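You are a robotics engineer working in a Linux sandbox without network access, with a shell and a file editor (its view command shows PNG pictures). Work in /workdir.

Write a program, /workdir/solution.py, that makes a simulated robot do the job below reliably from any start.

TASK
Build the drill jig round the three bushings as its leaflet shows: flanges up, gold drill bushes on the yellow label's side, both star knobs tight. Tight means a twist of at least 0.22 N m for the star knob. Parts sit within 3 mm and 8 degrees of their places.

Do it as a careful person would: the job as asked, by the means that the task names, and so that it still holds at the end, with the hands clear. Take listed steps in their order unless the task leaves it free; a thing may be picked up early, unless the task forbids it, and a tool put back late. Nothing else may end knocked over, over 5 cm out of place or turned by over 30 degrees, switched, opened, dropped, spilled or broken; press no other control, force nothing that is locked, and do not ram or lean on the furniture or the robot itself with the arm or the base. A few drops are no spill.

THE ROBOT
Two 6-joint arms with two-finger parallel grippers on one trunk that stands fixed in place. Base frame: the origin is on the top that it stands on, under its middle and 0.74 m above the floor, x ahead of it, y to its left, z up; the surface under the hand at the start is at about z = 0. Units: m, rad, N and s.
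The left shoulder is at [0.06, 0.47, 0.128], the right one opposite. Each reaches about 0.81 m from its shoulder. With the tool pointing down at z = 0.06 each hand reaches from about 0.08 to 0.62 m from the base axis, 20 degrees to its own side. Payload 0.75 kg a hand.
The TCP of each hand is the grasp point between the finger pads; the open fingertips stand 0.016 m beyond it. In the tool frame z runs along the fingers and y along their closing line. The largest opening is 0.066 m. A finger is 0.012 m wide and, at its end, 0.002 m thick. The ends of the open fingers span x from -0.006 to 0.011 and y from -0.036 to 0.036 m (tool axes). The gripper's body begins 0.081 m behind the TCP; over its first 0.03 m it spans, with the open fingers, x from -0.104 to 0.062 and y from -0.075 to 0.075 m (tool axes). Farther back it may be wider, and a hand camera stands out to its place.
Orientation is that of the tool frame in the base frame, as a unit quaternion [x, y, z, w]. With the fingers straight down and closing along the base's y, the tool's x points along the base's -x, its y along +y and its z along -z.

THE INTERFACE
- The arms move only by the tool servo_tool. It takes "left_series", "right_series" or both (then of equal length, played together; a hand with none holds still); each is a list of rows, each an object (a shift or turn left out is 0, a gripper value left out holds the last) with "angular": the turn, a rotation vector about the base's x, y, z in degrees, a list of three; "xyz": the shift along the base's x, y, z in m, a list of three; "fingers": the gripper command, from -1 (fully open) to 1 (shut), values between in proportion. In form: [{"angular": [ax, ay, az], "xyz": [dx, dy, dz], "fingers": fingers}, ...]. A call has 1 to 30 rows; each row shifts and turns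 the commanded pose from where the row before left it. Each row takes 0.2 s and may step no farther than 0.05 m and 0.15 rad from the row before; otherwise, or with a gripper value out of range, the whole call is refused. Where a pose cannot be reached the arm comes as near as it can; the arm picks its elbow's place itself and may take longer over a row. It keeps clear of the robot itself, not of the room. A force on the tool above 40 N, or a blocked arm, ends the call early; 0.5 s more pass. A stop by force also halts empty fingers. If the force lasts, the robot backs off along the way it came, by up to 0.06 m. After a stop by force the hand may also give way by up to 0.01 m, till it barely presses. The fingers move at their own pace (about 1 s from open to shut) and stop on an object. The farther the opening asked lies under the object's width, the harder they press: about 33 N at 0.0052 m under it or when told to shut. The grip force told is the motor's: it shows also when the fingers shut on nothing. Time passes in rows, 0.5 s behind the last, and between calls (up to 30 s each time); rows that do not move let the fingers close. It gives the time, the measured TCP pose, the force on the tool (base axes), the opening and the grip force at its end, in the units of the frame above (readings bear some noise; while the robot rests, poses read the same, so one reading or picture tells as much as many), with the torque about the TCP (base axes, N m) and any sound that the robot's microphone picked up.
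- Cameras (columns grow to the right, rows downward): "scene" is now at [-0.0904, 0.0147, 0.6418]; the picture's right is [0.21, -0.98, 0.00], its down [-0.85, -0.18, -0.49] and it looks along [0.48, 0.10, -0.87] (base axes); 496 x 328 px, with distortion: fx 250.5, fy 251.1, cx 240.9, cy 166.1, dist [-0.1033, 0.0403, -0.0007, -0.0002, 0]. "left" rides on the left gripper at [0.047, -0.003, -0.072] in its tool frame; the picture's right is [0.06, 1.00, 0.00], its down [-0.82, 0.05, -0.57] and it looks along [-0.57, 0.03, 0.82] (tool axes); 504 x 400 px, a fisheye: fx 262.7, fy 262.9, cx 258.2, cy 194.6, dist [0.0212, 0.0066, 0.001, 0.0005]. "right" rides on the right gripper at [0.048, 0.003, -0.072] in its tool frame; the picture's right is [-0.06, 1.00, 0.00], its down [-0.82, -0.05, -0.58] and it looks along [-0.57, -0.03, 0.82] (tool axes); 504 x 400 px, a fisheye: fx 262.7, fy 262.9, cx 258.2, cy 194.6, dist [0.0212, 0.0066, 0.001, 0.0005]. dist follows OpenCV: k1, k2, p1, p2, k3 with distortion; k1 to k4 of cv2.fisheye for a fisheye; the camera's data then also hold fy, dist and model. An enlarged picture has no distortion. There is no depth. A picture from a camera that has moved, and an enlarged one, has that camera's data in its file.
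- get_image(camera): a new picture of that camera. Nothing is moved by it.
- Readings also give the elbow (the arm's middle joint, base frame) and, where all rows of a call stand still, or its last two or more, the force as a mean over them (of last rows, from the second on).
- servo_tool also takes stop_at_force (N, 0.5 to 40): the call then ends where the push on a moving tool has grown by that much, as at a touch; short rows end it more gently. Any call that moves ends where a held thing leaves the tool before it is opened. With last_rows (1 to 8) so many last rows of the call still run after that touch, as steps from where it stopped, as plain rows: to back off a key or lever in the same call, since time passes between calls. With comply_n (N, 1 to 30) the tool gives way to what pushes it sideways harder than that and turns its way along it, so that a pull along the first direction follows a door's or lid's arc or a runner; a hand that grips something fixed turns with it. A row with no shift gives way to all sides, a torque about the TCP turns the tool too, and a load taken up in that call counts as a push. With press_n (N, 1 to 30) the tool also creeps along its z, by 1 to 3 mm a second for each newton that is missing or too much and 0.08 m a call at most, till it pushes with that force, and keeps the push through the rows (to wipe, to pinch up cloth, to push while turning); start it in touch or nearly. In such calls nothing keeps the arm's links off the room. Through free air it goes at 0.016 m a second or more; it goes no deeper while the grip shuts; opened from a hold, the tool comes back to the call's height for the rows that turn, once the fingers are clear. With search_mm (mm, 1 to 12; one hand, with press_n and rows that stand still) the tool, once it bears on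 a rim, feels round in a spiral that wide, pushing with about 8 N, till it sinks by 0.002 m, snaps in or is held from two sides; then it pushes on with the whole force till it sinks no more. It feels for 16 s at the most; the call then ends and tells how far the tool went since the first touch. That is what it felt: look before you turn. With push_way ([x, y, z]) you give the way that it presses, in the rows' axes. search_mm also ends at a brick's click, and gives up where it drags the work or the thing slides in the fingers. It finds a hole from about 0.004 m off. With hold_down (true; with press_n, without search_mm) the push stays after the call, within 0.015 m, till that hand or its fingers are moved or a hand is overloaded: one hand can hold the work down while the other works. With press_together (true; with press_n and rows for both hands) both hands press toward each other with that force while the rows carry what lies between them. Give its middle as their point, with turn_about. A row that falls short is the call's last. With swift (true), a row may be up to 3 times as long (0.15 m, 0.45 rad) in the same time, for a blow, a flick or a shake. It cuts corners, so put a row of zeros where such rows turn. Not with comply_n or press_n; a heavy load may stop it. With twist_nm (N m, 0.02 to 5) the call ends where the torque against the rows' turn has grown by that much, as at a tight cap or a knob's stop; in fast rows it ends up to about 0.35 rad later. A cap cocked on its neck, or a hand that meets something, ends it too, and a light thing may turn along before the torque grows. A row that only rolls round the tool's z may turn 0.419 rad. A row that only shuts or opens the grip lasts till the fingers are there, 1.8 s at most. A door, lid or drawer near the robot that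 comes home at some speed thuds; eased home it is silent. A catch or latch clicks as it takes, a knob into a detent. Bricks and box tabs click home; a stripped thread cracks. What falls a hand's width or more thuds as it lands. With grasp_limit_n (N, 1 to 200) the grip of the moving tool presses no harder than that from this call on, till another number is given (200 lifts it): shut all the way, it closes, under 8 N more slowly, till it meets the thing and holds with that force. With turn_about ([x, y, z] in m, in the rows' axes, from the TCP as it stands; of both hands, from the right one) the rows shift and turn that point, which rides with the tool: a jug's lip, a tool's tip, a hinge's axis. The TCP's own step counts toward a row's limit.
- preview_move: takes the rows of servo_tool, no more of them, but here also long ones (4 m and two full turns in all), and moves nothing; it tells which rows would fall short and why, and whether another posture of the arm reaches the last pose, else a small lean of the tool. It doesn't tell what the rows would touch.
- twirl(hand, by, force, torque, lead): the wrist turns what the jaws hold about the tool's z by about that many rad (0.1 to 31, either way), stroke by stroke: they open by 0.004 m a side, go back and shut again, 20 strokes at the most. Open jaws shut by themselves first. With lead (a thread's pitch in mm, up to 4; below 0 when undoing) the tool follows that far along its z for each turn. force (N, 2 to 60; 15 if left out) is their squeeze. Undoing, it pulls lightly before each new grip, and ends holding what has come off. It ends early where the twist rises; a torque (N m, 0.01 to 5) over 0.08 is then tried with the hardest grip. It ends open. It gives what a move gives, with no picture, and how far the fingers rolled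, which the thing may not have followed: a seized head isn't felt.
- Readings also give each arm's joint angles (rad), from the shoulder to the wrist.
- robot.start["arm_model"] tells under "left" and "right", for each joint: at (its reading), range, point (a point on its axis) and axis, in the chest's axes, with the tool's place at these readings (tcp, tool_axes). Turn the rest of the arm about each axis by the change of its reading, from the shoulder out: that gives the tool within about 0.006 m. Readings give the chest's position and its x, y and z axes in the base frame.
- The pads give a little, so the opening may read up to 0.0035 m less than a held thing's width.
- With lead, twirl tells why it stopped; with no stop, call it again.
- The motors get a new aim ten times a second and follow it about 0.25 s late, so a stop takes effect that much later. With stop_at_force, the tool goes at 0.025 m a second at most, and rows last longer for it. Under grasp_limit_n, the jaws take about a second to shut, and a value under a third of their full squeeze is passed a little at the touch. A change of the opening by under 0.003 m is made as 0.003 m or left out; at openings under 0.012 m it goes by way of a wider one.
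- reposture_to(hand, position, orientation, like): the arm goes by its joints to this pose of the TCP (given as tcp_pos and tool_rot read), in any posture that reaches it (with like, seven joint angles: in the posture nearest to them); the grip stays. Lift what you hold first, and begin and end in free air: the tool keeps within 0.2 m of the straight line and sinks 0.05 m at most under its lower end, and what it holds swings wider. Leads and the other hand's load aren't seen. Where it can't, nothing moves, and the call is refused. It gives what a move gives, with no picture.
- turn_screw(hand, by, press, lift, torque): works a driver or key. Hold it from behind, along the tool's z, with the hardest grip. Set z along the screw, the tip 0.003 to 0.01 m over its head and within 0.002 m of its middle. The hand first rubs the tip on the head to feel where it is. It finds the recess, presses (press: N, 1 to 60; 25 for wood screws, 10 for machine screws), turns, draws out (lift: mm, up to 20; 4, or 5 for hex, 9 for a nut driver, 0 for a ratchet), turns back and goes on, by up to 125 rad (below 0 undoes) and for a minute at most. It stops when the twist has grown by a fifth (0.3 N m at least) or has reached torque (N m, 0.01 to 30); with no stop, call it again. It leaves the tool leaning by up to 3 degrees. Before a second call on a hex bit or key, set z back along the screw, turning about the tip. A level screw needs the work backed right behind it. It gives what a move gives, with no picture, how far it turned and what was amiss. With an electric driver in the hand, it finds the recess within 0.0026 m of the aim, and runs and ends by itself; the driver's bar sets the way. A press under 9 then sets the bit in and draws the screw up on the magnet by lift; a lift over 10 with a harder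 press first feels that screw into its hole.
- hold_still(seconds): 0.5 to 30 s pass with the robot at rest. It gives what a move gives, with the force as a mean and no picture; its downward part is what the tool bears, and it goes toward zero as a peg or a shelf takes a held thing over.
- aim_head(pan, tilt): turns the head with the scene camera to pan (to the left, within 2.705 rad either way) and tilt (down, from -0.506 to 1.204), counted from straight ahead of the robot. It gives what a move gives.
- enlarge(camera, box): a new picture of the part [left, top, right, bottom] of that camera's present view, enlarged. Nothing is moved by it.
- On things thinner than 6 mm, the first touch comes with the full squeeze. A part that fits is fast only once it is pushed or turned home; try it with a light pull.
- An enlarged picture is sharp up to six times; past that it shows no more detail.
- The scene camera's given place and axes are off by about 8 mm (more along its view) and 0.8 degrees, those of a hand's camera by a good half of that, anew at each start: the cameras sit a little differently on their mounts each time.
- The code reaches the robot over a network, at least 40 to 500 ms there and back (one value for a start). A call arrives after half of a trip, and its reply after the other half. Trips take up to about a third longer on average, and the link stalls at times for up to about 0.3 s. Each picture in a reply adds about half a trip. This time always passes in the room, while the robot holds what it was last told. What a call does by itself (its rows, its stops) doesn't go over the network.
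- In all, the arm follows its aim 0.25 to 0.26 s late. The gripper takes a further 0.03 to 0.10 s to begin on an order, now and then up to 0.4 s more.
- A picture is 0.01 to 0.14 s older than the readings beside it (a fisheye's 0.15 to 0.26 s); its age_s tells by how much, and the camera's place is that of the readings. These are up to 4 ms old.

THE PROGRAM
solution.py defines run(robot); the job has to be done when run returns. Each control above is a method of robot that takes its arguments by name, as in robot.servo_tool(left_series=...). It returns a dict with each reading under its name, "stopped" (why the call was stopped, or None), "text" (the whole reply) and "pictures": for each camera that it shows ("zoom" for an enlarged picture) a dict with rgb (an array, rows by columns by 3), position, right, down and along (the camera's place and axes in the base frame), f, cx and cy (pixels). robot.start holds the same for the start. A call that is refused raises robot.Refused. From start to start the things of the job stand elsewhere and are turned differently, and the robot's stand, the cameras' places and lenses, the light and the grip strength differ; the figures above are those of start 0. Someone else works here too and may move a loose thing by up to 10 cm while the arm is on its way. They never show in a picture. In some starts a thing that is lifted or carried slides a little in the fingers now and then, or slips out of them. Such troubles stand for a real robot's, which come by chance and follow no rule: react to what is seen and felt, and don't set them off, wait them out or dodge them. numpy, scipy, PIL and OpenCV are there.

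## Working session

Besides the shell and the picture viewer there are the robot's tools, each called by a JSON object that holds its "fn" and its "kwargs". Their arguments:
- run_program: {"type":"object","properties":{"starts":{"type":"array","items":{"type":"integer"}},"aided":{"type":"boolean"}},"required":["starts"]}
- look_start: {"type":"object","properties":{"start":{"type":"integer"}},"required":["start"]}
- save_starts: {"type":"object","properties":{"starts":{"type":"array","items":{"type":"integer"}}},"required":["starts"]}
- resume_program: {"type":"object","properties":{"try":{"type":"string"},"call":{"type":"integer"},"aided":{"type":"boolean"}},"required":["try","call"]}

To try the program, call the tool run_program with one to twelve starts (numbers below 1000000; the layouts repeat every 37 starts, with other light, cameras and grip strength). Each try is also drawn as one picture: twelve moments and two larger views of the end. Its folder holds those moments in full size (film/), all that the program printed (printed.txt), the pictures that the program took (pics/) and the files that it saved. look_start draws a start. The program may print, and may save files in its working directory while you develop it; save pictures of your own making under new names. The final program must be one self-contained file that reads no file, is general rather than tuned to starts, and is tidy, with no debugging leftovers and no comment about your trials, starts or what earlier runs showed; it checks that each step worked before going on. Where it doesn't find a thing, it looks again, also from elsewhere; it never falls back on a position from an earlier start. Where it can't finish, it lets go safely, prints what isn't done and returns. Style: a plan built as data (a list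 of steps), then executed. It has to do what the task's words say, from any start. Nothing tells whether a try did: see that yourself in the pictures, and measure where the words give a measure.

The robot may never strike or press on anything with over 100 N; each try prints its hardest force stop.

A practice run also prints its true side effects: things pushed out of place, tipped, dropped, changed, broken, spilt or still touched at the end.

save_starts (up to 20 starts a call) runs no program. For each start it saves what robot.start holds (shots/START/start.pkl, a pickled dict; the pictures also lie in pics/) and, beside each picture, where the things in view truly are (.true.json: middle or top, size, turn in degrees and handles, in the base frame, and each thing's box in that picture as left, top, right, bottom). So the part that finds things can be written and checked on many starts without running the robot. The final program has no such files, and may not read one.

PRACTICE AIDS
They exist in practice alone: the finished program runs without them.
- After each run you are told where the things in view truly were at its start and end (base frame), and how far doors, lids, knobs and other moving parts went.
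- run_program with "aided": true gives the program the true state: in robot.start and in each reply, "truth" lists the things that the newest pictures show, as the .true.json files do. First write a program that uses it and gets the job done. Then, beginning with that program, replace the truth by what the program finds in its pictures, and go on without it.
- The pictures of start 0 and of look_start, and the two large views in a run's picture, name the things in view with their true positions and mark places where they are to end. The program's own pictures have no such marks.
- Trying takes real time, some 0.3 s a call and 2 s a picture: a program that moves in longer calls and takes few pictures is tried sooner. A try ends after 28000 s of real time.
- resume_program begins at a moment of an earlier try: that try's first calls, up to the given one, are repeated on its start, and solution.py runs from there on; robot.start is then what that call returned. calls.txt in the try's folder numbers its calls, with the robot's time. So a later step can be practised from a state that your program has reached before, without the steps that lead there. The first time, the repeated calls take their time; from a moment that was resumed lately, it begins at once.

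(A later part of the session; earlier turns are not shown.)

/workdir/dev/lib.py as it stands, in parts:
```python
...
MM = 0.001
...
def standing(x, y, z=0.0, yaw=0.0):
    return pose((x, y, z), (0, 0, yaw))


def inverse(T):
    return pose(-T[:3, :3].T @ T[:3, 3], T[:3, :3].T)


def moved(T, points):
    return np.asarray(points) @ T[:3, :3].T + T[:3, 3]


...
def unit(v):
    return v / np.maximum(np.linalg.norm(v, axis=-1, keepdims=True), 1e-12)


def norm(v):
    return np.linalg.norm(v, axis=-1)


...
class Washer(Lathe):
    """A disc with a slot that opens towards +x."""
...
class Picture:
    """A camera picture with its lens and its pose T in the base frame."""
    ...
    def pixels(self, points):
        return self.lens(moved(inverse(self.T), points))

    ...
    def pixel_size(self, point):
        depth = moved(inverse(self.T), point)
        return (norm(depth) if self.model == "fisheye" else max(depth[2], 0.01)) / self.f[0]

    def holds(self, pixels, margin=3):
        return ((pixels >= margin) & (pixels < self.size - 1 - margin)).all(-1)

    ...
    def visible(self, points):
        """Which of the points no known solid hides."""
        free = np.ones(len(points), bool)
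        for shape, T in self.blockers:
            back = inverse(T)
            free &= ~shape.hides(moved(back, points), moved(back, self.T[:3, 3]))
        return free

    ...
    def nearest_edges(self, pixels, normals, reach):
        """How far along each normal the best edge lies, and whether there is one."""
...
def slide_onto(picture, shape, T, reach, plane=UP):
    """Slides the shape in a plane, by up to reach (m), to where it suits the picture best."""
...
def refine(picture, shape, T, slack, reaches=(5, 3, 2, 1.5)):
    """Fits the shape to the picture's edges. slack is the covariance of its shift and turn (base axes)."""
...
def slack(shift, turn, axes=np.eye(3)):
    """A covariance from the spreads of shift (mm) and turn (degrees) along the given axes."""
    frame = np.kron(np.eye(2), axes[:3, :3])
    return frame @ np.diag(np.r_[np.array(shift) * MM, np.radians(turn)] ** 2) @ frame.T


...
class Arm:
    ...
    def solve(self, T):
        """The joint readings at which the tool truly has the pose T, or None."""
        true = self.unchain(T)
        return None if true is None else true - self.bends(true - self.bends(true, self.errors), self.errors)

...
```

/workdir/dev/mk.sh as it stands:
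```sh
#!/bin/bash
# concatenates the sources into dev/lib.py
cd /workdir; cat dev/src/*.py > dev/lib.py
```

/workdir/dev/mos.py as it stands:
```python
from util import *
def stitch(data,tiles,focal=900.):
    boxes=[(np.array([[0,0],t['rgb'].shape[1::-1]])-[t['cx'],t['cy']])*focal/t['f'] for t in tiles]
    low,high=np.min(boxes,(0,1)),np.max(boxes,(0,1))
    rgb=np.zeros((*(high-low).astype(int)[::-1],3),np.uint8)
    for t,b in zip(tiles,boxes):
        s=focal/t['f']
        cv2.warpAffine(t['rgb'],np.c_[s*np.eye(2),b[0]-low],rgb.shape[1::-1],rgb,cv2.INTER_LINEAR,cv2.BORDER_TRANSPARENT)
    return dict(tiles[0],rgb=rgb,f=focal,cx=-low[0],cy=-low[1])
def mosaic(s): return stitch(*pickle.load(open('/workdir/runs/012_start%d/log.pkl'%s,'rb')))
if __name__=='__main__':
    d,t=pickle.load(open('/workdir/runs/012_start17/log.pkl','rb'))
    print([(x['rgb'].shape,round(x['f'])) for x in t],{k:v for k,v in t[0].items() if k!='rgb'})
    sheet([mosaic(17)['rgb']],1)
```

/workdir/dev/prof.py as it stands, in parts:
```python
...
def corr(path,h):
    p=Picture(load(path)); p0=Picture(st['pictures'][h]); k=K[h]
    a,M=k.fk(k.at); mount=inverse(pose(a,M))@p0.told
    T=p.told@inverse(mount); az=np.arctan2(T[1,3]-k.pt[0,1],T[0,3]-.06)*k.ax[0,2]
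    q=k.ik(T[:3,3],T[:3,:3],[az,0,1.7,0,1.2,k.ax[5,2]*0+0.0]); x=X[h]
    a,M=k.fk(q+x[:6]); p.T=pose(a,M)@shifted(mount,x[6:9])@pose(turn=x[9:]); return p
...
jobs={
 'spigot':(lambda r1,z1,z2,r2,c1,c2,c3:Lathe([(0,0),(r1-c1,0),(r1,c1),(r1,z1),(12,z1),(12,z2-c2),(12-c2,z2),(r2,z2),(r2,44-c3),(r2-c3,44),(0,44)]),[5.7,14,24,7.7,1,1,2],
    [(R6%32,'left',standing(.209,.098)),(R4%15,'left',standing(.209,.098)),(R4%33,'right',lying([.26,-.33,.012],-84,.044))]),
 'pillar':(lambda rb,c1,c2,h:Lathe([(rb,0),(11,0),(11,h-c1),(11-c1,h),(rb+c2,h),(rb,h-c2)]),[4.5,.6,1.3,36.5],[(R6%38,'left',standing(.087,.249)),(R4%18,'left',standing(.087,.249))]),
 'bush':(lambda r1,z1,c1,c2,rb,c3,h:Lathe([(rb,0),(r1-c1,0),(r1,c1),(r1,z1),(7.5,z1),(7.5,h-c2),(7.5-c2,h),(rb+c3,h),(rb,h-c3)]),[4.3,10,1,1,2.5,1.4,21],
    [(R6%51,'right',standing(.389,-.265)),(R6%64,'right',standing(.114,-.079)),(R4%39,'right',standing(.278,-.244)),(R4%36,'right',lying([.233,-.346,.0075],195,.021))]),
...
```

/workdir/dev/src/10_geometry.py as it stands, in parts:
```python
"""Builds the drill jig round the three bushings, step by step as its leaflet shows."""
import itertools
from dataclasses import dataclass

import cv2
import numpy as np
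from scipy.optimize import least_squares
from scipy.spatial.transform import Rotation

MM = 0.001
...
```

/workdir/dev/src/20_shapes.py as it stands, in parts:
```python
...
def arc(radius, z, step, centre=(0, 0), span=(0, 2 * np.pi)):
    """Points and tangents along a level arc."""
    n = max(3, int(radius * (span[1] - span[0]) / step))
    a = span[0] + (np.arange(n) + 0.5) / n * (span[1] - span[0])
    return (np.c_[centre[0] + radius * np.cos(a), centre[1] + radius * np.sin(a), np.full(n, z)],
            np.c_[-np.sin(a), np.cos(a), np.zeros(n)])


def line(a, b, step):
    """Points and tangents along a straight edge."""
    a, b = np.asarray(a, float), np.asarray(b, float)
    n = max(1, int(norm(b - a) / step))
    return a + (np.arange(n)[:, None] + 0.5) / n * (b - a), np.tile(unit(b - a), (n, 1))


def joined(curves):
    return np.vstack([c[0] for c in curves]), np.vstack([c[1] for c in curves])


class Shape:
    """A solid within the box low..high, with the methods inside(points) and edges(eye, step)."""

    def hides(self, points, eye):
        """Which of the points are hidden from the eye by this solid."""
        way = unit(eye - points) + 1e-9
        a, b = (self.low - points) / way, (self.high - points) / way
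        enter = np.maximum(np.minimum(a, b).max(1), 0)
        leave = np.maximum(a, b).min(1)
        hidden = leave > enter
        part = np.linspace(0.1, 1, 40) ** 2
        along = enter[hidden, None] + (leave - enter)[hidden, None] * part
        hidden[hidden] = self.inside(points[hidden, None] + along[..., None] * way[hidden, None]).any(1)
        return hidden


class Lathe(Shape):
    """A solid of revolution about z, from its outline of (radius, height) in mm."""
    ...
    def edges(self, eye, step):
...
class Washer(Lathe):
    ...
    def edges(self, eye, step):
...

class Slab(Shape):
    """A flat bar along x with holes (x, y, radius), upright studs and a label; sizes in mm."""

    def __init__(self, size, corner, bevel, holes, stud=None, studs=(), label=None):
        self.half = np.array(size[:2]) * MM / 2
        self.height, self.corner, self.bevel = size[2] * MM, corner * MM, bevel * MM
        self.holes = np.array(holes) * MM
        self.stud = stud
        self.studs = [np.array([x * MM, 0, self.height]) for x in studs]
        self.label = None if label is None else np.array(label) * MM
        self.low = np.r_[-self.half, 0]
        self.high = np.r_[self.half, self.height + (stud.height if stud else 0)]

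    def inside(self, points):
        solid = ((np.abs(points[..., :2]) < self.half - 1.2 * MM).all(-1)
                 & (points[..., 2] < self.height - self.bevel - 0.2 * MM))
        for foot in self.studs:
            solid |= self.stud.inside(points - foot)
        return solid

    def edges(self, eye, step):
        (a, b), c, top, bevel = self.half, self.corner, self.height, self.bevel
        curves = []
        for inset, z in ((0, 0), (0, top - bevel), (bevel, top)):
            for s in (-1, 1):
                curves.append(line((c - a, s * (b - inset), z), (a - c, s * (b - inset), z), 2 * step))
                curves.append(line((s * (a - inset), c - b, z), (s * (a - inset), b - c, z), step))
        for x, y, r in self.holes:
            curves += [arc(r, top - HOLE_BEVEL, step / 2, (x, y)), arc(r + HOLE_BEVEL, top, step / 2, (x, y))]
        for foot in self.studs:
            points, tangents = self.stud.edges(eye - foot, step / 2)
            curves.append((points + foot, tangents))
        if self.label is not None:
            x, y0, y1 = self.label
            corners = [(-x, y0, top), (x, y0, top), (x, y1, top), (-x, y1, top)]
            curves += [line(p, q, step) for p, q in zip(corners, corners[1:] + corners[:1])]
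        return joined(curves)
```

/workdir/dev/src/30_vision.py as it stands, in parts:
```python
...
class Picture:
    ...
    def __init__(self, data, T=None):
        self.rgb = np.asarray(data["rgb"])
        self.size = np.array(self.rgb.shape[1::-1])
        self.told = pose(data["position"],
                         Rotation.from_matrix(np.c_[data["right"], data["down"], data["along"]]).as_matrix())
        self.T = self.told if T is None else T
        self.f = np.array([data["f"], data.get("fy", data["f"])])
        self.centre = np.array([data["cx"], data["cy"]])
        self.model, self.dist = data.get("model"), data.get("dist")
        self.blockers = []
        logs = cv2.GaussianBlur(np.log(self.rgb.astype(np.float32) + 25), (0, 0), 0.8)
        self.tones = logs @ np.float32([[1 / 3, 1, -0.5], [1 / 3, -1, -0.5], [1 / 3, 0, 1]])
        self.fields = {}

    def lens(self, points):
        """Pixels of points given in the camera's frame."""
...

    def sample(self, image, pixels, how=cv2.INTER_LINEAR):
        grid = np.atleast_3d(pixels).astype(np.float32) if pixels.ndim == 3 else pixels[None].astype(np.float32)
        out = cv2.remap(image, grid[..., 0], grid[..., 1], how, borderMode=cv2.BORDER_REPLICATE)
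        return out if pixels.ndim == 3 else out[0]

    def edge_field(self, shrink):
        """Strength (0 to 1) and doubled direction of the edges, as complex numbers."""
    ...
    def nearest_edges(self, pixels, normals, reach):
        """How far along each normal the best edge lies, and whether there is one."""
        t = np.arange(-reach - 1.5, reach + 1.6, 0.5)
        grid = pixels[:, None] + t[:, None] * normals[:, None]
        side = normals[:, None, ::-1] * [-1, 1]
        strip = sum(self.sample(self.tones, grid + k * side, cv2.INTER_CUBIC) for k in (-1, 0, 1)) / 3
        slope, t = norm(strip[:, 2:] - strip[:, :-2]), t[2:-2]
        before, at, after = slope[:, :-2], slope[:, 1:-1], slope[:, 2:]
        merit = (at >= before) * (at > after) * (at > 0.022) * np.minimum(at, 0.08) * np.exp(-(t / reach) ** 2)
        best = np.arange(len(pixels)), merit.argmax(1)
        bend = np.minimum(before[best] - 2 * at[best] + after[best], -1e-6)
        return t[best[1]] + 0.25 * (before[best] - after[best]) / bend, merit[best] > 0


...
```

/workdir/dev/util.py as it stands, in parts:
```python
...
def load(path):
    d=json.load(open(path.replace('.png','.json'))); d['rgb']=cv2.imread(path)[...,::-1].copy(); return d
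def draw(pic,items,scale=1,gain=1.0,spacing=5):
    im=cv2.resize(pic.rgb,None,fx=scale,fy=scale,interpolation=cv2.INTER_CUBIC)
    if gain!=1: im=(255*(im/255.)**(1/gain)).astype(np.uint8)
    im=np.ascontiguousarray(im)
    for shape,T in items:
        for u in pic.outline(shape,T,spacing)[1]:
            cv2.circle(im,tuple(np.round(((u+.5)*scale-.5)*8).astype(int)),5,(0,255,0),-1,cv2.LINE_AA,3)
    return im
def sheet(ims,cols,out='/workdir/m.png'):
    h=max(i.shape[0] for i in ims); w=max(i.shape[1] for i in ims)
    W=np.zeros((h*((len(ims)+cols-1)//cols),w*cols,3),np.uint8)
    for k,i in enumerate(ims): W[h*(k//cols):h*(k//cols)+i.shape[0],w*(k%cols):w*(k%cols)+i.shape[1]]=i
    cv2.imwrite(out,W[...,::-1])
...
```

View /workdir/m.png

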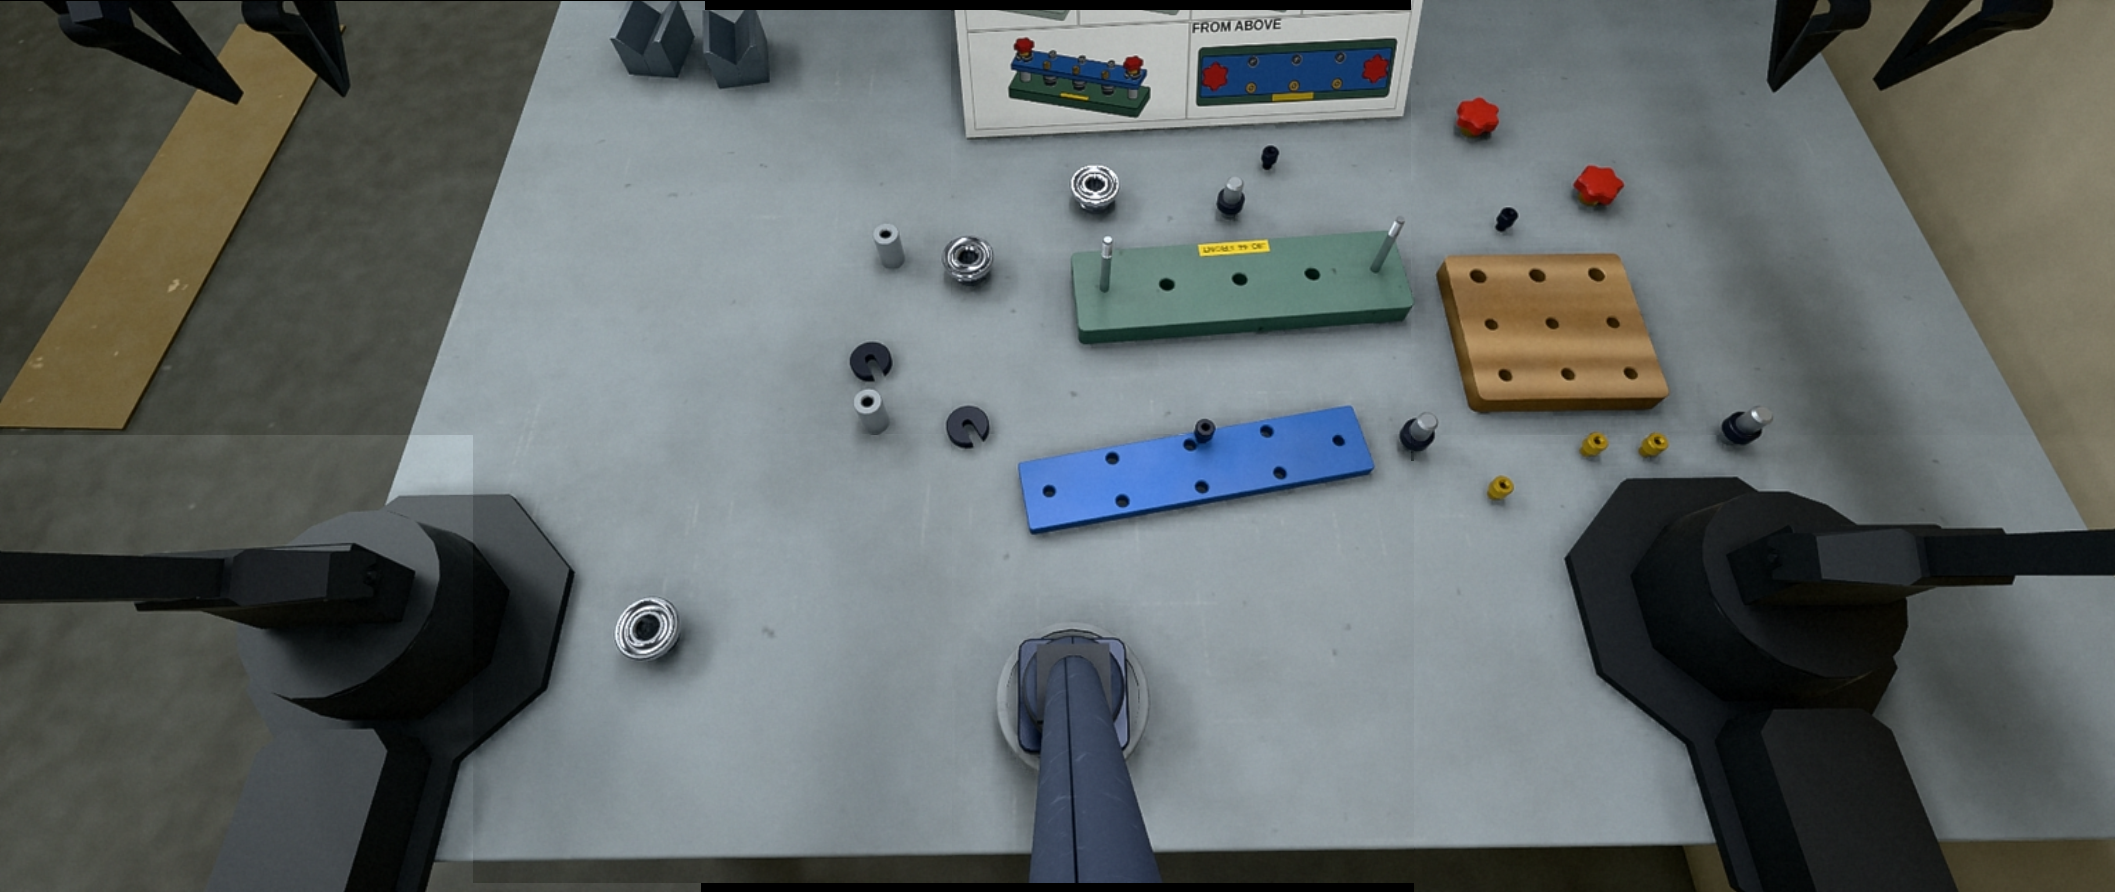

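```bash
cd /workdir/dev; cat >> util.py <<'E'
def geofit(make,g,views,reaches=(5,4,3,2,1.5,1.5),fixed=(),spread=1.0,quiet=False):
    """views: list of [picture, T, slack]; returns g and refined poses"""
    g=np.array(g,float); g0=g.copy(); Ts=[v[1] for v in views]
    for reach in reaches:
        H=np.eye(len(g))/spread**2; b=H@(g0-g); sup=[]; sh=make(*g); shs=[make(*(g+1e-4*e)) for e in np.eye(len(g))]
        for k,(p,T0,sl) in enumerate(views):
            rr=reach*max(1,0.25*MM/p.pixel_size(Ts[k][:3,3]))
            f=refine(p,sh,Ts[k],sl,(rr,rr)); T=Ts[k]=f.T; sup.append(f.support)
            eye=moved(inverse(T),p.T[:3,3]); step=3.013*norm(np.clip(eye,sh.low,sh.high)-eye)/p.f[0]
            pts,tan=sh.edges(eye,step); w=moved(T,pts); u=p.pixels(w)
            keep=p.holds(u)&~sh.hides(pts,eye)&p.visible(w)
            n=unit(p.pixels(moved(T,pts+1e-4*tan))-u)[:,::-1]*[-1,1]
            d,ok=p.nearest_edges(u,n,rr); cols=[]
            for j,s2 in enumerate(shs):
                p2=s2.edges(eye,step)[0]
                cols.append(((p.pixels(moved(T,p2))-u)*n).sum(1)/1e-4 if len(p2)==len(pts) and j not in fixed else 0*d)
            pull=np.stack([((p.pixels(w+1e-5*e)-u)*n).sum(1) for e in np.eye(3)],1)/1e-5
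            A=np.c_[pull,np.cross(w-T[:3,3],pull)]@np.linalg.cholesky(sl+1e-12*np.eye(6)); G=np.stack(cols,1)
            s=max(rr/3,.5); W=keep*ok/(1+(d/s)**2)**2/s**2
            P=np.linalg.inv(A.T*W@A+np.eye(6)); B=G.T*W@A
            H+=G.T*W@G-B@P@B.T; b+=G.T*W@d-B@P@(A.T*W@d)
        g=g+np.linalg.solve(H,b)
        if not quiet: print(reach,g.round(2),np.mean(sup).round(2))
    print('+-',np.sqrt(np.diag(np.linalg.inv(H))).round(2))
    return g,Ts
def truth(s):
    T={}
    for c in ['scene','left','right']:
        for t in json.load(open(f'/workdir/shots/{s}/pics/000_{c}.true.json'))['things']: T[(t['name'],tuple(t['centre']))]=t
    return list(T.values())
def true_pose(s,name):
    t=[t for t in truth(s) if t['name']==name][0]; return standing(*t['centre'][:2],0,np.radians(t['yaw']))
def crop(p,T,r,im):
    c=p.pixels(T[:3,3]).astype(int); return im[max(0,c[1]-r[1]):c[1]+r[1],max(0,c[0]-r[0]):c[0]+r[0]]
E
sed -i 's/HOLE_BEVEL/self.sink/g; s/def __init__(self, size, corner, bevel, holes, stud=None, studs=(), label=None):/def __init__(self, size, corner, bevel, holes, sink, stud=None, studs=(), label=None):/; s/        self.holes = np.array(holes) \* MM/        self.holes, self.sink = np.array(holes) * MM, sink * MM/' src/20_shapes.py; bash mk.sh
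cat > g1.py <<'E'
from util import *
from mos import mosaic
def base(h,sx,sr,sc,hx,hr,sink,bev,lx,l0,l1):
    L=90-h
    return Slab((280,80,h),6,bev,[(x,0,hr) for x in(-hx,0,hx)],sink,Lathe([(0,0),(sr,0),(sr,L-sc),(sr-sc,L),(0,L)]),(-sx,sx),(lx,l0,l1))
def plate(sx,sr,hx,hy,hr,sink,bev):
    return Slab((270,56,12),3,bev,[(x,0,sr) for x in(-sx,sx)]+[(x,y,hr) for x in(-hx,0,hx) for y in(-hy,hy)],sink)
S=[1,4,5,6,8,11,12,13,14,17]
P={s:Picture(mosaic(s)) for s in S}
ims=[]
for mk,g,name in((base,[22,115,4,1,62,6,1,.8,30,-38,-26],'jig base'),(plate,[115,4.6,62,17,4.5,.8,.6],'bush plate')):
    V=[]
    for s in S:
        T,sc=slide_onto(P[s],mk(*g),true_pose(s,name),0.03); V.append([P[s],T,slack((5,5,10),(1,1,1))])
    g,Ts=geofit(mk,g,V,spread=2)
    for v,T in list(zip(V,Ts))[:3]: ims.append(cv2.resize(crop(v[0],T,(200,90),draw(v[0],[(mk(*g),T)])),None,fx=1.3,fy=1.3))
sheet(ims,3)
E
time python3 g1.py
```

```text
5 [ 21.34 115.13   3.73   0.86  62.05   5.85   0.2    0.18  30.44 -39.08 -25.24] 0.77
4 [ 21.17 115.21   3.7    0.82  62.09   5.85   0.08   0.05  30.46 -39.48 -25.12] 0.92
3 [ 21.04 115.25   3.7    0.8   62.12   5.86   0.05   0.02  30.46 -39.66 -25.01] 0.93
2 [ 20.94 115.28   3.71   0.78  62.14   5.88   0.05  -0.    30.46 -39.72 -24.92] 0.93
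1.5 [ 20.9  115.3    3.71   0.78  62.15   5.89   0.05  -0.01  30.47 -39.75 -24.88] 0.93
1.5 [ 20.88 115.32   3.71   0.79  62.16   5.89   0.04  -0.01  30.48 -39.77 -24.87] 0.93
+- [0.04 0.02 0.01 0.06 0.02 0.02 0.02 0.02 0.05 0.04 0.04]
5 [114.97   4.48  61.96  17.86   4.7    0.15   0.1 ] 0.78
4 [114.99   4.46  61.96  18.01   4.78   0.07   0.02] 0.97
3 [115.01   4.45  61.96  18.05   4.78   0.07  -0.  ] 0.97
2 [115.02   4.46  61.97  18.06   4.81   0.06  -0.01] 0.97
1.5 [115.02   4.48  61.97  18.06   4.82   0.05  -0.01] 0.97
1.5 [115.02   4.49  61.97  18.07   4.84   0.05  -0.01] 0.96
+- [0.03 0.02 0.02 0.02 0.01 0.02 0.02]
real	0m4.374s
user	0m4.217s
sys	0m0.447s
```

View /workdir/m.png

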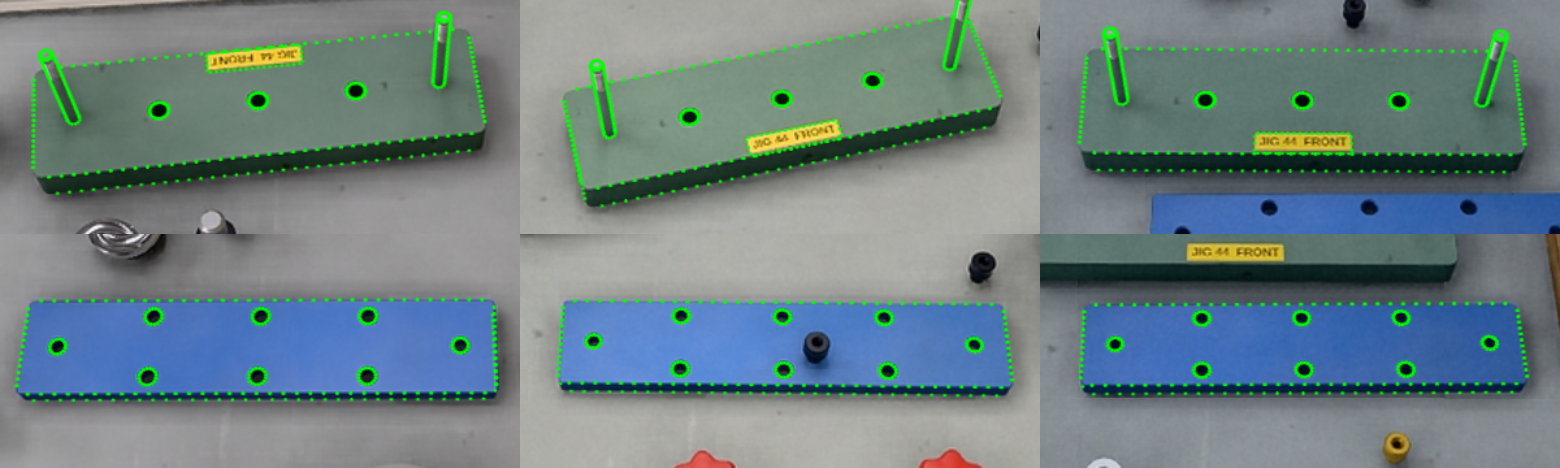

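```bash
cd /workdir/dev; cat > g2.py <<'E'
from prof import *
R='/workdir/runs/006_start1/pics/%03d_%s.png'
def setg(p,gam):
    if gam==0: return p
    x=(p.rgb.astype(np.float32)/255)**gam*1.5
    p.tones=cv2.GaussianBlur(x,(0,0),0.8)@np.float32([[1/3,1,-.5],[1/3,-1,-.5],[1/3,0,1]]); return p
cases=[('washer',43,'left',Washer([(0,0),(17,0),(17,8),(16,9),(0,9)]),standing(.382,.463,0,np.radians(-125))),
 ('bush',50,'right',jobs['bush'][0](4.35,11.1,.75,1,2,1.4,21),standing(.389,-.265)),
 ('gold',63,'right',jobs['bush'][0](4.35,11.1,.75,1,2,1.4,21),standing(.114,-.079)),
 ('spigot',31,'left',jobs['spigot'][0](6.1,14.5,23.95,7.75,1.2,.55,2.05),standing(.209,.098)),
 ('bushing',19,'left',jobs['bushing'][0](14.05,20.45,.8,7.9,1.55),standing(.284,.268)),
 ('pillar',37,'left',jobs['pillar'][0](4.25,.55,1.3,36),standing(.087,.249))]
for name,n,h,sh,T0 in cases:
    out=[]
    for gam in (0,0.5,1,1.5,2.2):
        z=corr(R%(n+1,'zoom'),h); w=corr(R%(n,h),h)
        T=slide_onto(z,sh,T0,0.012)[0]; setg(z,gam); setg(w,gam); sl=slack((9,9,9),(.5,.5,5))
        T=refine(z,sh,T,sl,(10,8,5,3,3)).T; T2=refine(w,sh,T,sl,(2,1.5,1.5)).T
        out.append('%.1f: dz %.2f dist %.1f'%(gam,(norm(T2[:3,3]-w.T[:3,3])-norm(T[:3,3]-w.T[:3,3]))*1e3,norm(T[:3,3]-w.T[:3,3])*1e3))
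    print(name,round(z.f[0]),' | '.join(out))
E
python3 g2.py
```

```text
washer 1375 0.0: dz 8.38 dist 214.1 | 0.5: dz 7.27 dist 214.0 | 1.0: dz 4.72 dist 213.6 | 1.5: dz 2.62 dist 213.3 | 2.2: dz 0.77 dist 212.9
bush 1501 0.0: dz 10.42 dist 212.3 | 0.5: dz 9.62 dist 212.3 | 1.0: dz 5.32 dist 211.6 | 1.5: dz 2.86 dist 210.8 | 2.2: dz 0.43 dist 210.6
gold 1504 0.0: dz 2.56 dist 203.9 | 0.5: dz 3.08 dist 204.0 | 1.0: dz 2.75 dist 204.4 | 1.5: dz 0.62 dist 204.7 | 2.2: dz -1.26 dist 204.9
spigot 1424 0.0: dz 3.18 dist 229.1 | 0.5: dz 2.30 dist 229.1 | 1.0: dz 1.45 dist 229.1 | 1.5: dz 0.98 dist 229.2 | 2.2: dz 0.75 dist 229.1
bushing 1428 0.0: dz 1.64 dist 246.7 | 0.5: dz 1.68 dist 246.7 | 1.0: dz 4.29 dist 246.6 | 1.5: dz 4.32 dist 246.6 | 2.2: dz 4.00 dist 246.6
pillar 1360 0.0: dz 2.83 dist 179.1 | 0.5: dz -0.37 dist 179.1 | 1.0: dz -0.09 dist 179.1 | 1.5: dz -0.49 dist 179.1 | 2.2: dz -0.78 dist 179.1
```

```bash
cd /workdir/dev; python3 - <<'E'
import re
s=open('src/10_geometry.py').read()
s=s.replace('''import itertools
from dataclasses import dataclass
''','''import itertools
from dataclasses import dataclass, field
from functools import cached_property
''').replace('''from scipy.optimize import least_squares
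''','''from scipy.optimize import least_squares
from scipy.spatial import ConvexHull
''')
open('src/10_geometry.py','w').write(s)

s=open('src/20_shapes.py').read()
s=s.replace('''class Shape:
    """A solid within the box low..high, with the methods inside(points) and edges(eye, step)."""

''','''def grid(*axes):
    return np.stack(np.meshgrid(*axes, indexing="ij"), -1).reshape(-1, len(axes))


class Shape:
    """A solid within the box low..high, with the methods inside(points) and edges(eye, step)."""

    @property
    def middle(self):
        return (self.low + self.high) / 2

    @cached_property
    def skin(self):
        """Points spread just under the surface."""
        cell = max(0.7 * MM, (self.high - self.low).max() / 50)
        points = grid(*(np.linspace(a + 0.3 * MM, b - 0.3 * MM, int((b - a) / cell) + 2)
                        for a, b in zip(self.low, self.high)))
        points = points[self.inside(points)]
        return points[~self.inside(points[:, None] + cell * np.r_[np.eye(3), -np.eye(3)]).all(1)]

''')
s=s[:s.index('class Slab')]+'''class Slab(Shape):
    """A flat bar along x with rounded corners, holes (x, y, radius) and a label; sizes in mm."""

    def __init__(self, size, corner, bevel, holes, label=()):
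        self.half = np.array(size[:2]) * MM / 2
        self.height, self.corner, self.bevel = size[2] * MM, corner * MM, bevel * MM
        self.holes = np.array(holes) * MM
        self.label = [np.array([x * MM, y * MM, self.height]) for x, y in label]
        self.low, self.high = np.r_[-self.half, 0], np.r_[self.half, self.height]

    def inside(self, points):
        rim = norm(np.maximum(np.abs(points[..., :2]) - self.half + self.corner, 0)) - self.corner
        top = points[..., 2] - self.height
        return (np.maximum(rim, top) < -0.2 * MM) & (rim + top < -self.bevel - 0.3 * MM) & (points[..., 2] > 0)

    def edges(self, eye, step):
        (a, b), c, top, bevel = self.half, self.corner, self.height, self.bevel
        curves = [line(p, q, step) for p, q in zip(self.label, self.label[1:] + self.label[:1])]
        for s, (inset, z) in itertools.product((-1, 1), ((0, 0), (0, top - bevel), (bevel, top))):
            curves.append(line((c - a, s * (b - inset), z), (a - c, s * (b - inset), z), 2 * step))
            curves.append(line((s * (a - inset), c - b, z), (s * (a - inset), b - c, z), step))
        for x, y, r in self.holes:
            curves += [arc(r, top - bevel, step / 1.5, (x, y)), arc(r + bevel, top, step / 1.5, (x, y))]
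        return joined(curves)


class Hull(Shape):
    """The convex solid round some corners, with a list of straight edges to look for; in mm."""

    def __init__(self, corners, lines=()):
        self.corners, self.lines = np.array(corners) * MM, np.array(lines) * MM
        self.low, self.high = self.corners.min(0), self.corners.max(0)
        self.faces = np.unique(ConvexHull(self.corners).equations.round(7), axis=0)

    def distance(self, points):
        """At least how far outside the points lie."""
        return (points @ self.faces[:, :3].T + self.faces[:, 3]).max(-1)

    def inside(self, points):
        return self.distance(points) < 0

    def hides(self, points, eye):
        here = points @ self.faces[:, :3].T + self.faces[:, 3] + 0.5 * MM
        there = self.faces[:, :3] @ eye + self.faces[:, 3] + 0.5 * MM
        crossing = here / np.where(here == there, 1e-12, here - there)
        enter = np.where(here > 0, np.where(there < 0, crossing, 2), 0).max(1)
        return enter < np.where((here <= 0) & (there > 0), crossing, 1).min(1)

    def edges(self, eye, step):
        return joined([line(a, b, step) for a, b in self.lines])


class Group(Shape):
    """Several shapes, each with its pose in a common frame."""

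    def __init__(self, members):
        self.members = [(shape, T, inverse(T)) for shape, T in members]
        corners = np.vstack([moved(T, grid(*zip(shape.low, shape.high))) for shape, T in members])
        self.low, self.high = corners.min(0), corners.max(0)

    @cached_property
    def skin(self):
        return np.vstack([moved(T, shape.skin) for shape, T, _ in self.members])

    def hides(self, points, eye):
        return np.any([shape.hides(moved(back, points), moved(back, eye)) for shape, _, back in self.members], 0)

    def edges(self, eye, step):
        curves = [(shape.edges(moved(back, eye), step), T) for shape, T, back in self.members]
        return joined([(moved(T, points), tangents @ T[:3, :3].T) for (points, tangents), T in curves])
'''
open('src/20_shapes.py','w').write(s)

s=open('src/30_vision.py').read()
s=s.replace('''        self.fields = {}

''','''        self.light = cv2.GaussianBlur((self.rgb.astype(np.float32) / 255) ** 2.2, (0, 0), 0.8)
        self.fields = {}

''')
a=s.index('        strip = sum('); b=s.index('        best = np.arange(len(pixels))')
s=s[:a]+'''        strip = sum(self.sample(self.light, spots + k * side, cv2.INTER_CUBIC) for k in (-1, 0, 1)) / 3
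        slope, t = norm(strip[:, 2:] - strip[:, :-2]), t[2:-2]
        before, at, after = slope[:, :-2], slope[:, 1:-1], slope[:, 2:]
        contrast = at / (norm(strip[:, 2:-2]) + 0.03)
        merit = (at >= before) * (at > after) * (contrast > 0.05) * np.minimum(contrast, 0.2) * np.exp(-(t / reach) ** 2)
'''+s[b:]
s=s.replace("grid = pixels[:, None] + t[:, None] * normals[:, None]","spots = pixels[:, None] + t[:, None] * normals[:, None]")
s=s.replace('''    def sample(self, image, pixels, how=cv2.INTER_LINEAR):
        grid = np.atleast_3d(pixels).astype(np.float32) if pixels.ndim == 3 else pixels[None].astype(np.float32)
        out = cv2.remap(image, grid[..., 0], grid[..., 1], how, borderMode=cv2.BORDER_REPLICATE)
        return out if pixels.ndim == 3 else out[0]

''','')
s=s.replace("self.sample(self.light, spots + k * side, cv2.INTER_CUBIC) for k in (-1, 0, 1)) / 3","cv2.remap(self.light, np.float32(spots + k * side), None, cv2.INTER_CUBIC, None, cv2.BORDER_REPLICATE)\n                    for k in (-1, 0, 1)) / 3")
s=s.replace("np.minimum(before[best] - 2 * at[best] + after[best], -1e-6)","np.minimum(before[best] - 2 * at[best] + after[best], -1e-9)")
open('src/30_vision.py','w').write(s)
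E
bash mk.sh
cat > g1.py <<'E'
from prof import *
from mos import mosaic
def base(h,sx,sr,sc,hx,hr,bev,lx,l0,l1):
    L=90-h; stud=Lathe([(0,0),(sr,0),(sr,L-sc),(sr-sc,L),(0,L)])
    return Group([(Slab((280,80,h),6,bev,[(x,0,hr) for x in(-hx,0,hx)],[(-lx,l0),(lx,l0),(lx,l1),(-lx,l1)]),np.eye(4))]+[(stud,standing(x*MM,0,h*MM)) for x in(-sx,sx)])
def plate(sx,sr,hx,hy,hr,bev):
    return Slab((270,56,12),3,bev,[(x,0,sr) for x in(-sx,sx)]+[(x,y,hr) for x in(-hx,0,hx) for y in(-hy,hy)])
S=[1,4,5,6,8,11,12,13,14,17]
P={s:Picture(mosaic(s)) for s in S}
R='/workdir/runs/006_start1/pics/'
extra={'jig base':[(corr(R+'026_zoom.png','left'),1),(Picture(load('/workdir/runs/009_start9/pics/007_zoom.png')),9),(Picture(load('/workdir/runs/004_start1/pics/007_zoom.png')),1),(corr(R+'074_right.png','right'),1)],
 'bush plate':[(corr(R+'074_right.png','right'),1),(corr(R+'025_left.png','left'),1),(corr(R+'064_zoom.png','right'),1)]}
ims=[]
for mk,g,name in((base,[20,115,4,1,62,6.3,.8,30,-39,-25],'jig base'),(plate,[115,4.6,62,18,4.8,.6],'bush plate')):
    V=[]
    for p,s in [(P[s],s) for s in S[:4]]+extra[name]:
        T=true_pose(s,name)
        if p.size[0]<600: T=max((slide_onto(p,mk(*g),T@standing(0,0,dz,a),0.03) for a in np.arange(-.06,.07,.02) for dz in(-.008,0,.008)),key=lambda t:t[1])[0]
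        T,sc=slide_onto(p,mk(*g),T,0.03); V.append([p,T,slack((5,5,10),(2,2,2))])
    g,Ts=geofit(mk,g,V,(8,5,4,3,2,1.5,1.5),spread=2)
    for v,T in list(zip(V,Ts))[4:]: ims.append(draw(v[0],[(mk(*g),T)],spacing=8))
sheet(ims,4)
E
time python3 g1.py
```

```text
8 [ 20.32 114.91   3.91   0.85  62.11   6.3    0.51  29.95 -38.55 -26.07] 0.61
5 [ 20.4  114.89   3.91   0.73  62.12   6.3    0.49  30.   -38.32 -26.15] 0.71
4 [ 20.47 114.89   3.91   0.73  62.13   6.31   0.5   30.02 -38.32 -26.25] 0.72
3 [ 20.52 114.91   3.91   0.73  62.12   6.34   0.52  30.03 -38.31 -26.31] 0.72
2 [ 20.57 114.93   3.92   0.71  62.12   6.35   0.56  30.06 -38.23 -26.29] 0.71
1.5 [ 20.65 114.94   3.93   0.61  62.12   6.35   0.58  30.08 -38.18 -26.28] 0.72
1.5 [ 20.69 114.95   3.93   0.54  62.12   6.37   0.59  30.1  -38.15 -26.27] 0.72
+- [0.02 0.02 0.01 0.06 0.04 0.02 0.01 0.06 0.04 0.04]
8 [115.04   4.94  62.18  18.21   5.19   0.19] 0.84
5 [115.23   4.99  62.2   18.26   5.35   0.06] 0.89
4 [115.28   4.99  62.22  18.28   5.39   0.03] 0.9
3 [115.29   5.    62.23  18.29   5.4    0.02] 0.9
2 [115.3    5.01  62.24  18.3    5.42   0.01] 0.9
1.5 [115.3    5.03  62.24  18.3    5.43   0.01] 0.89
1.5 [115.3    5.03  62.25  18.3    5.43   0.01] 0.89
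+- [0.04 0.03 0.03 0.02 0.01 0.01]
real	0m6.013s
user	0m5.380s
sys	0m0.752s
```

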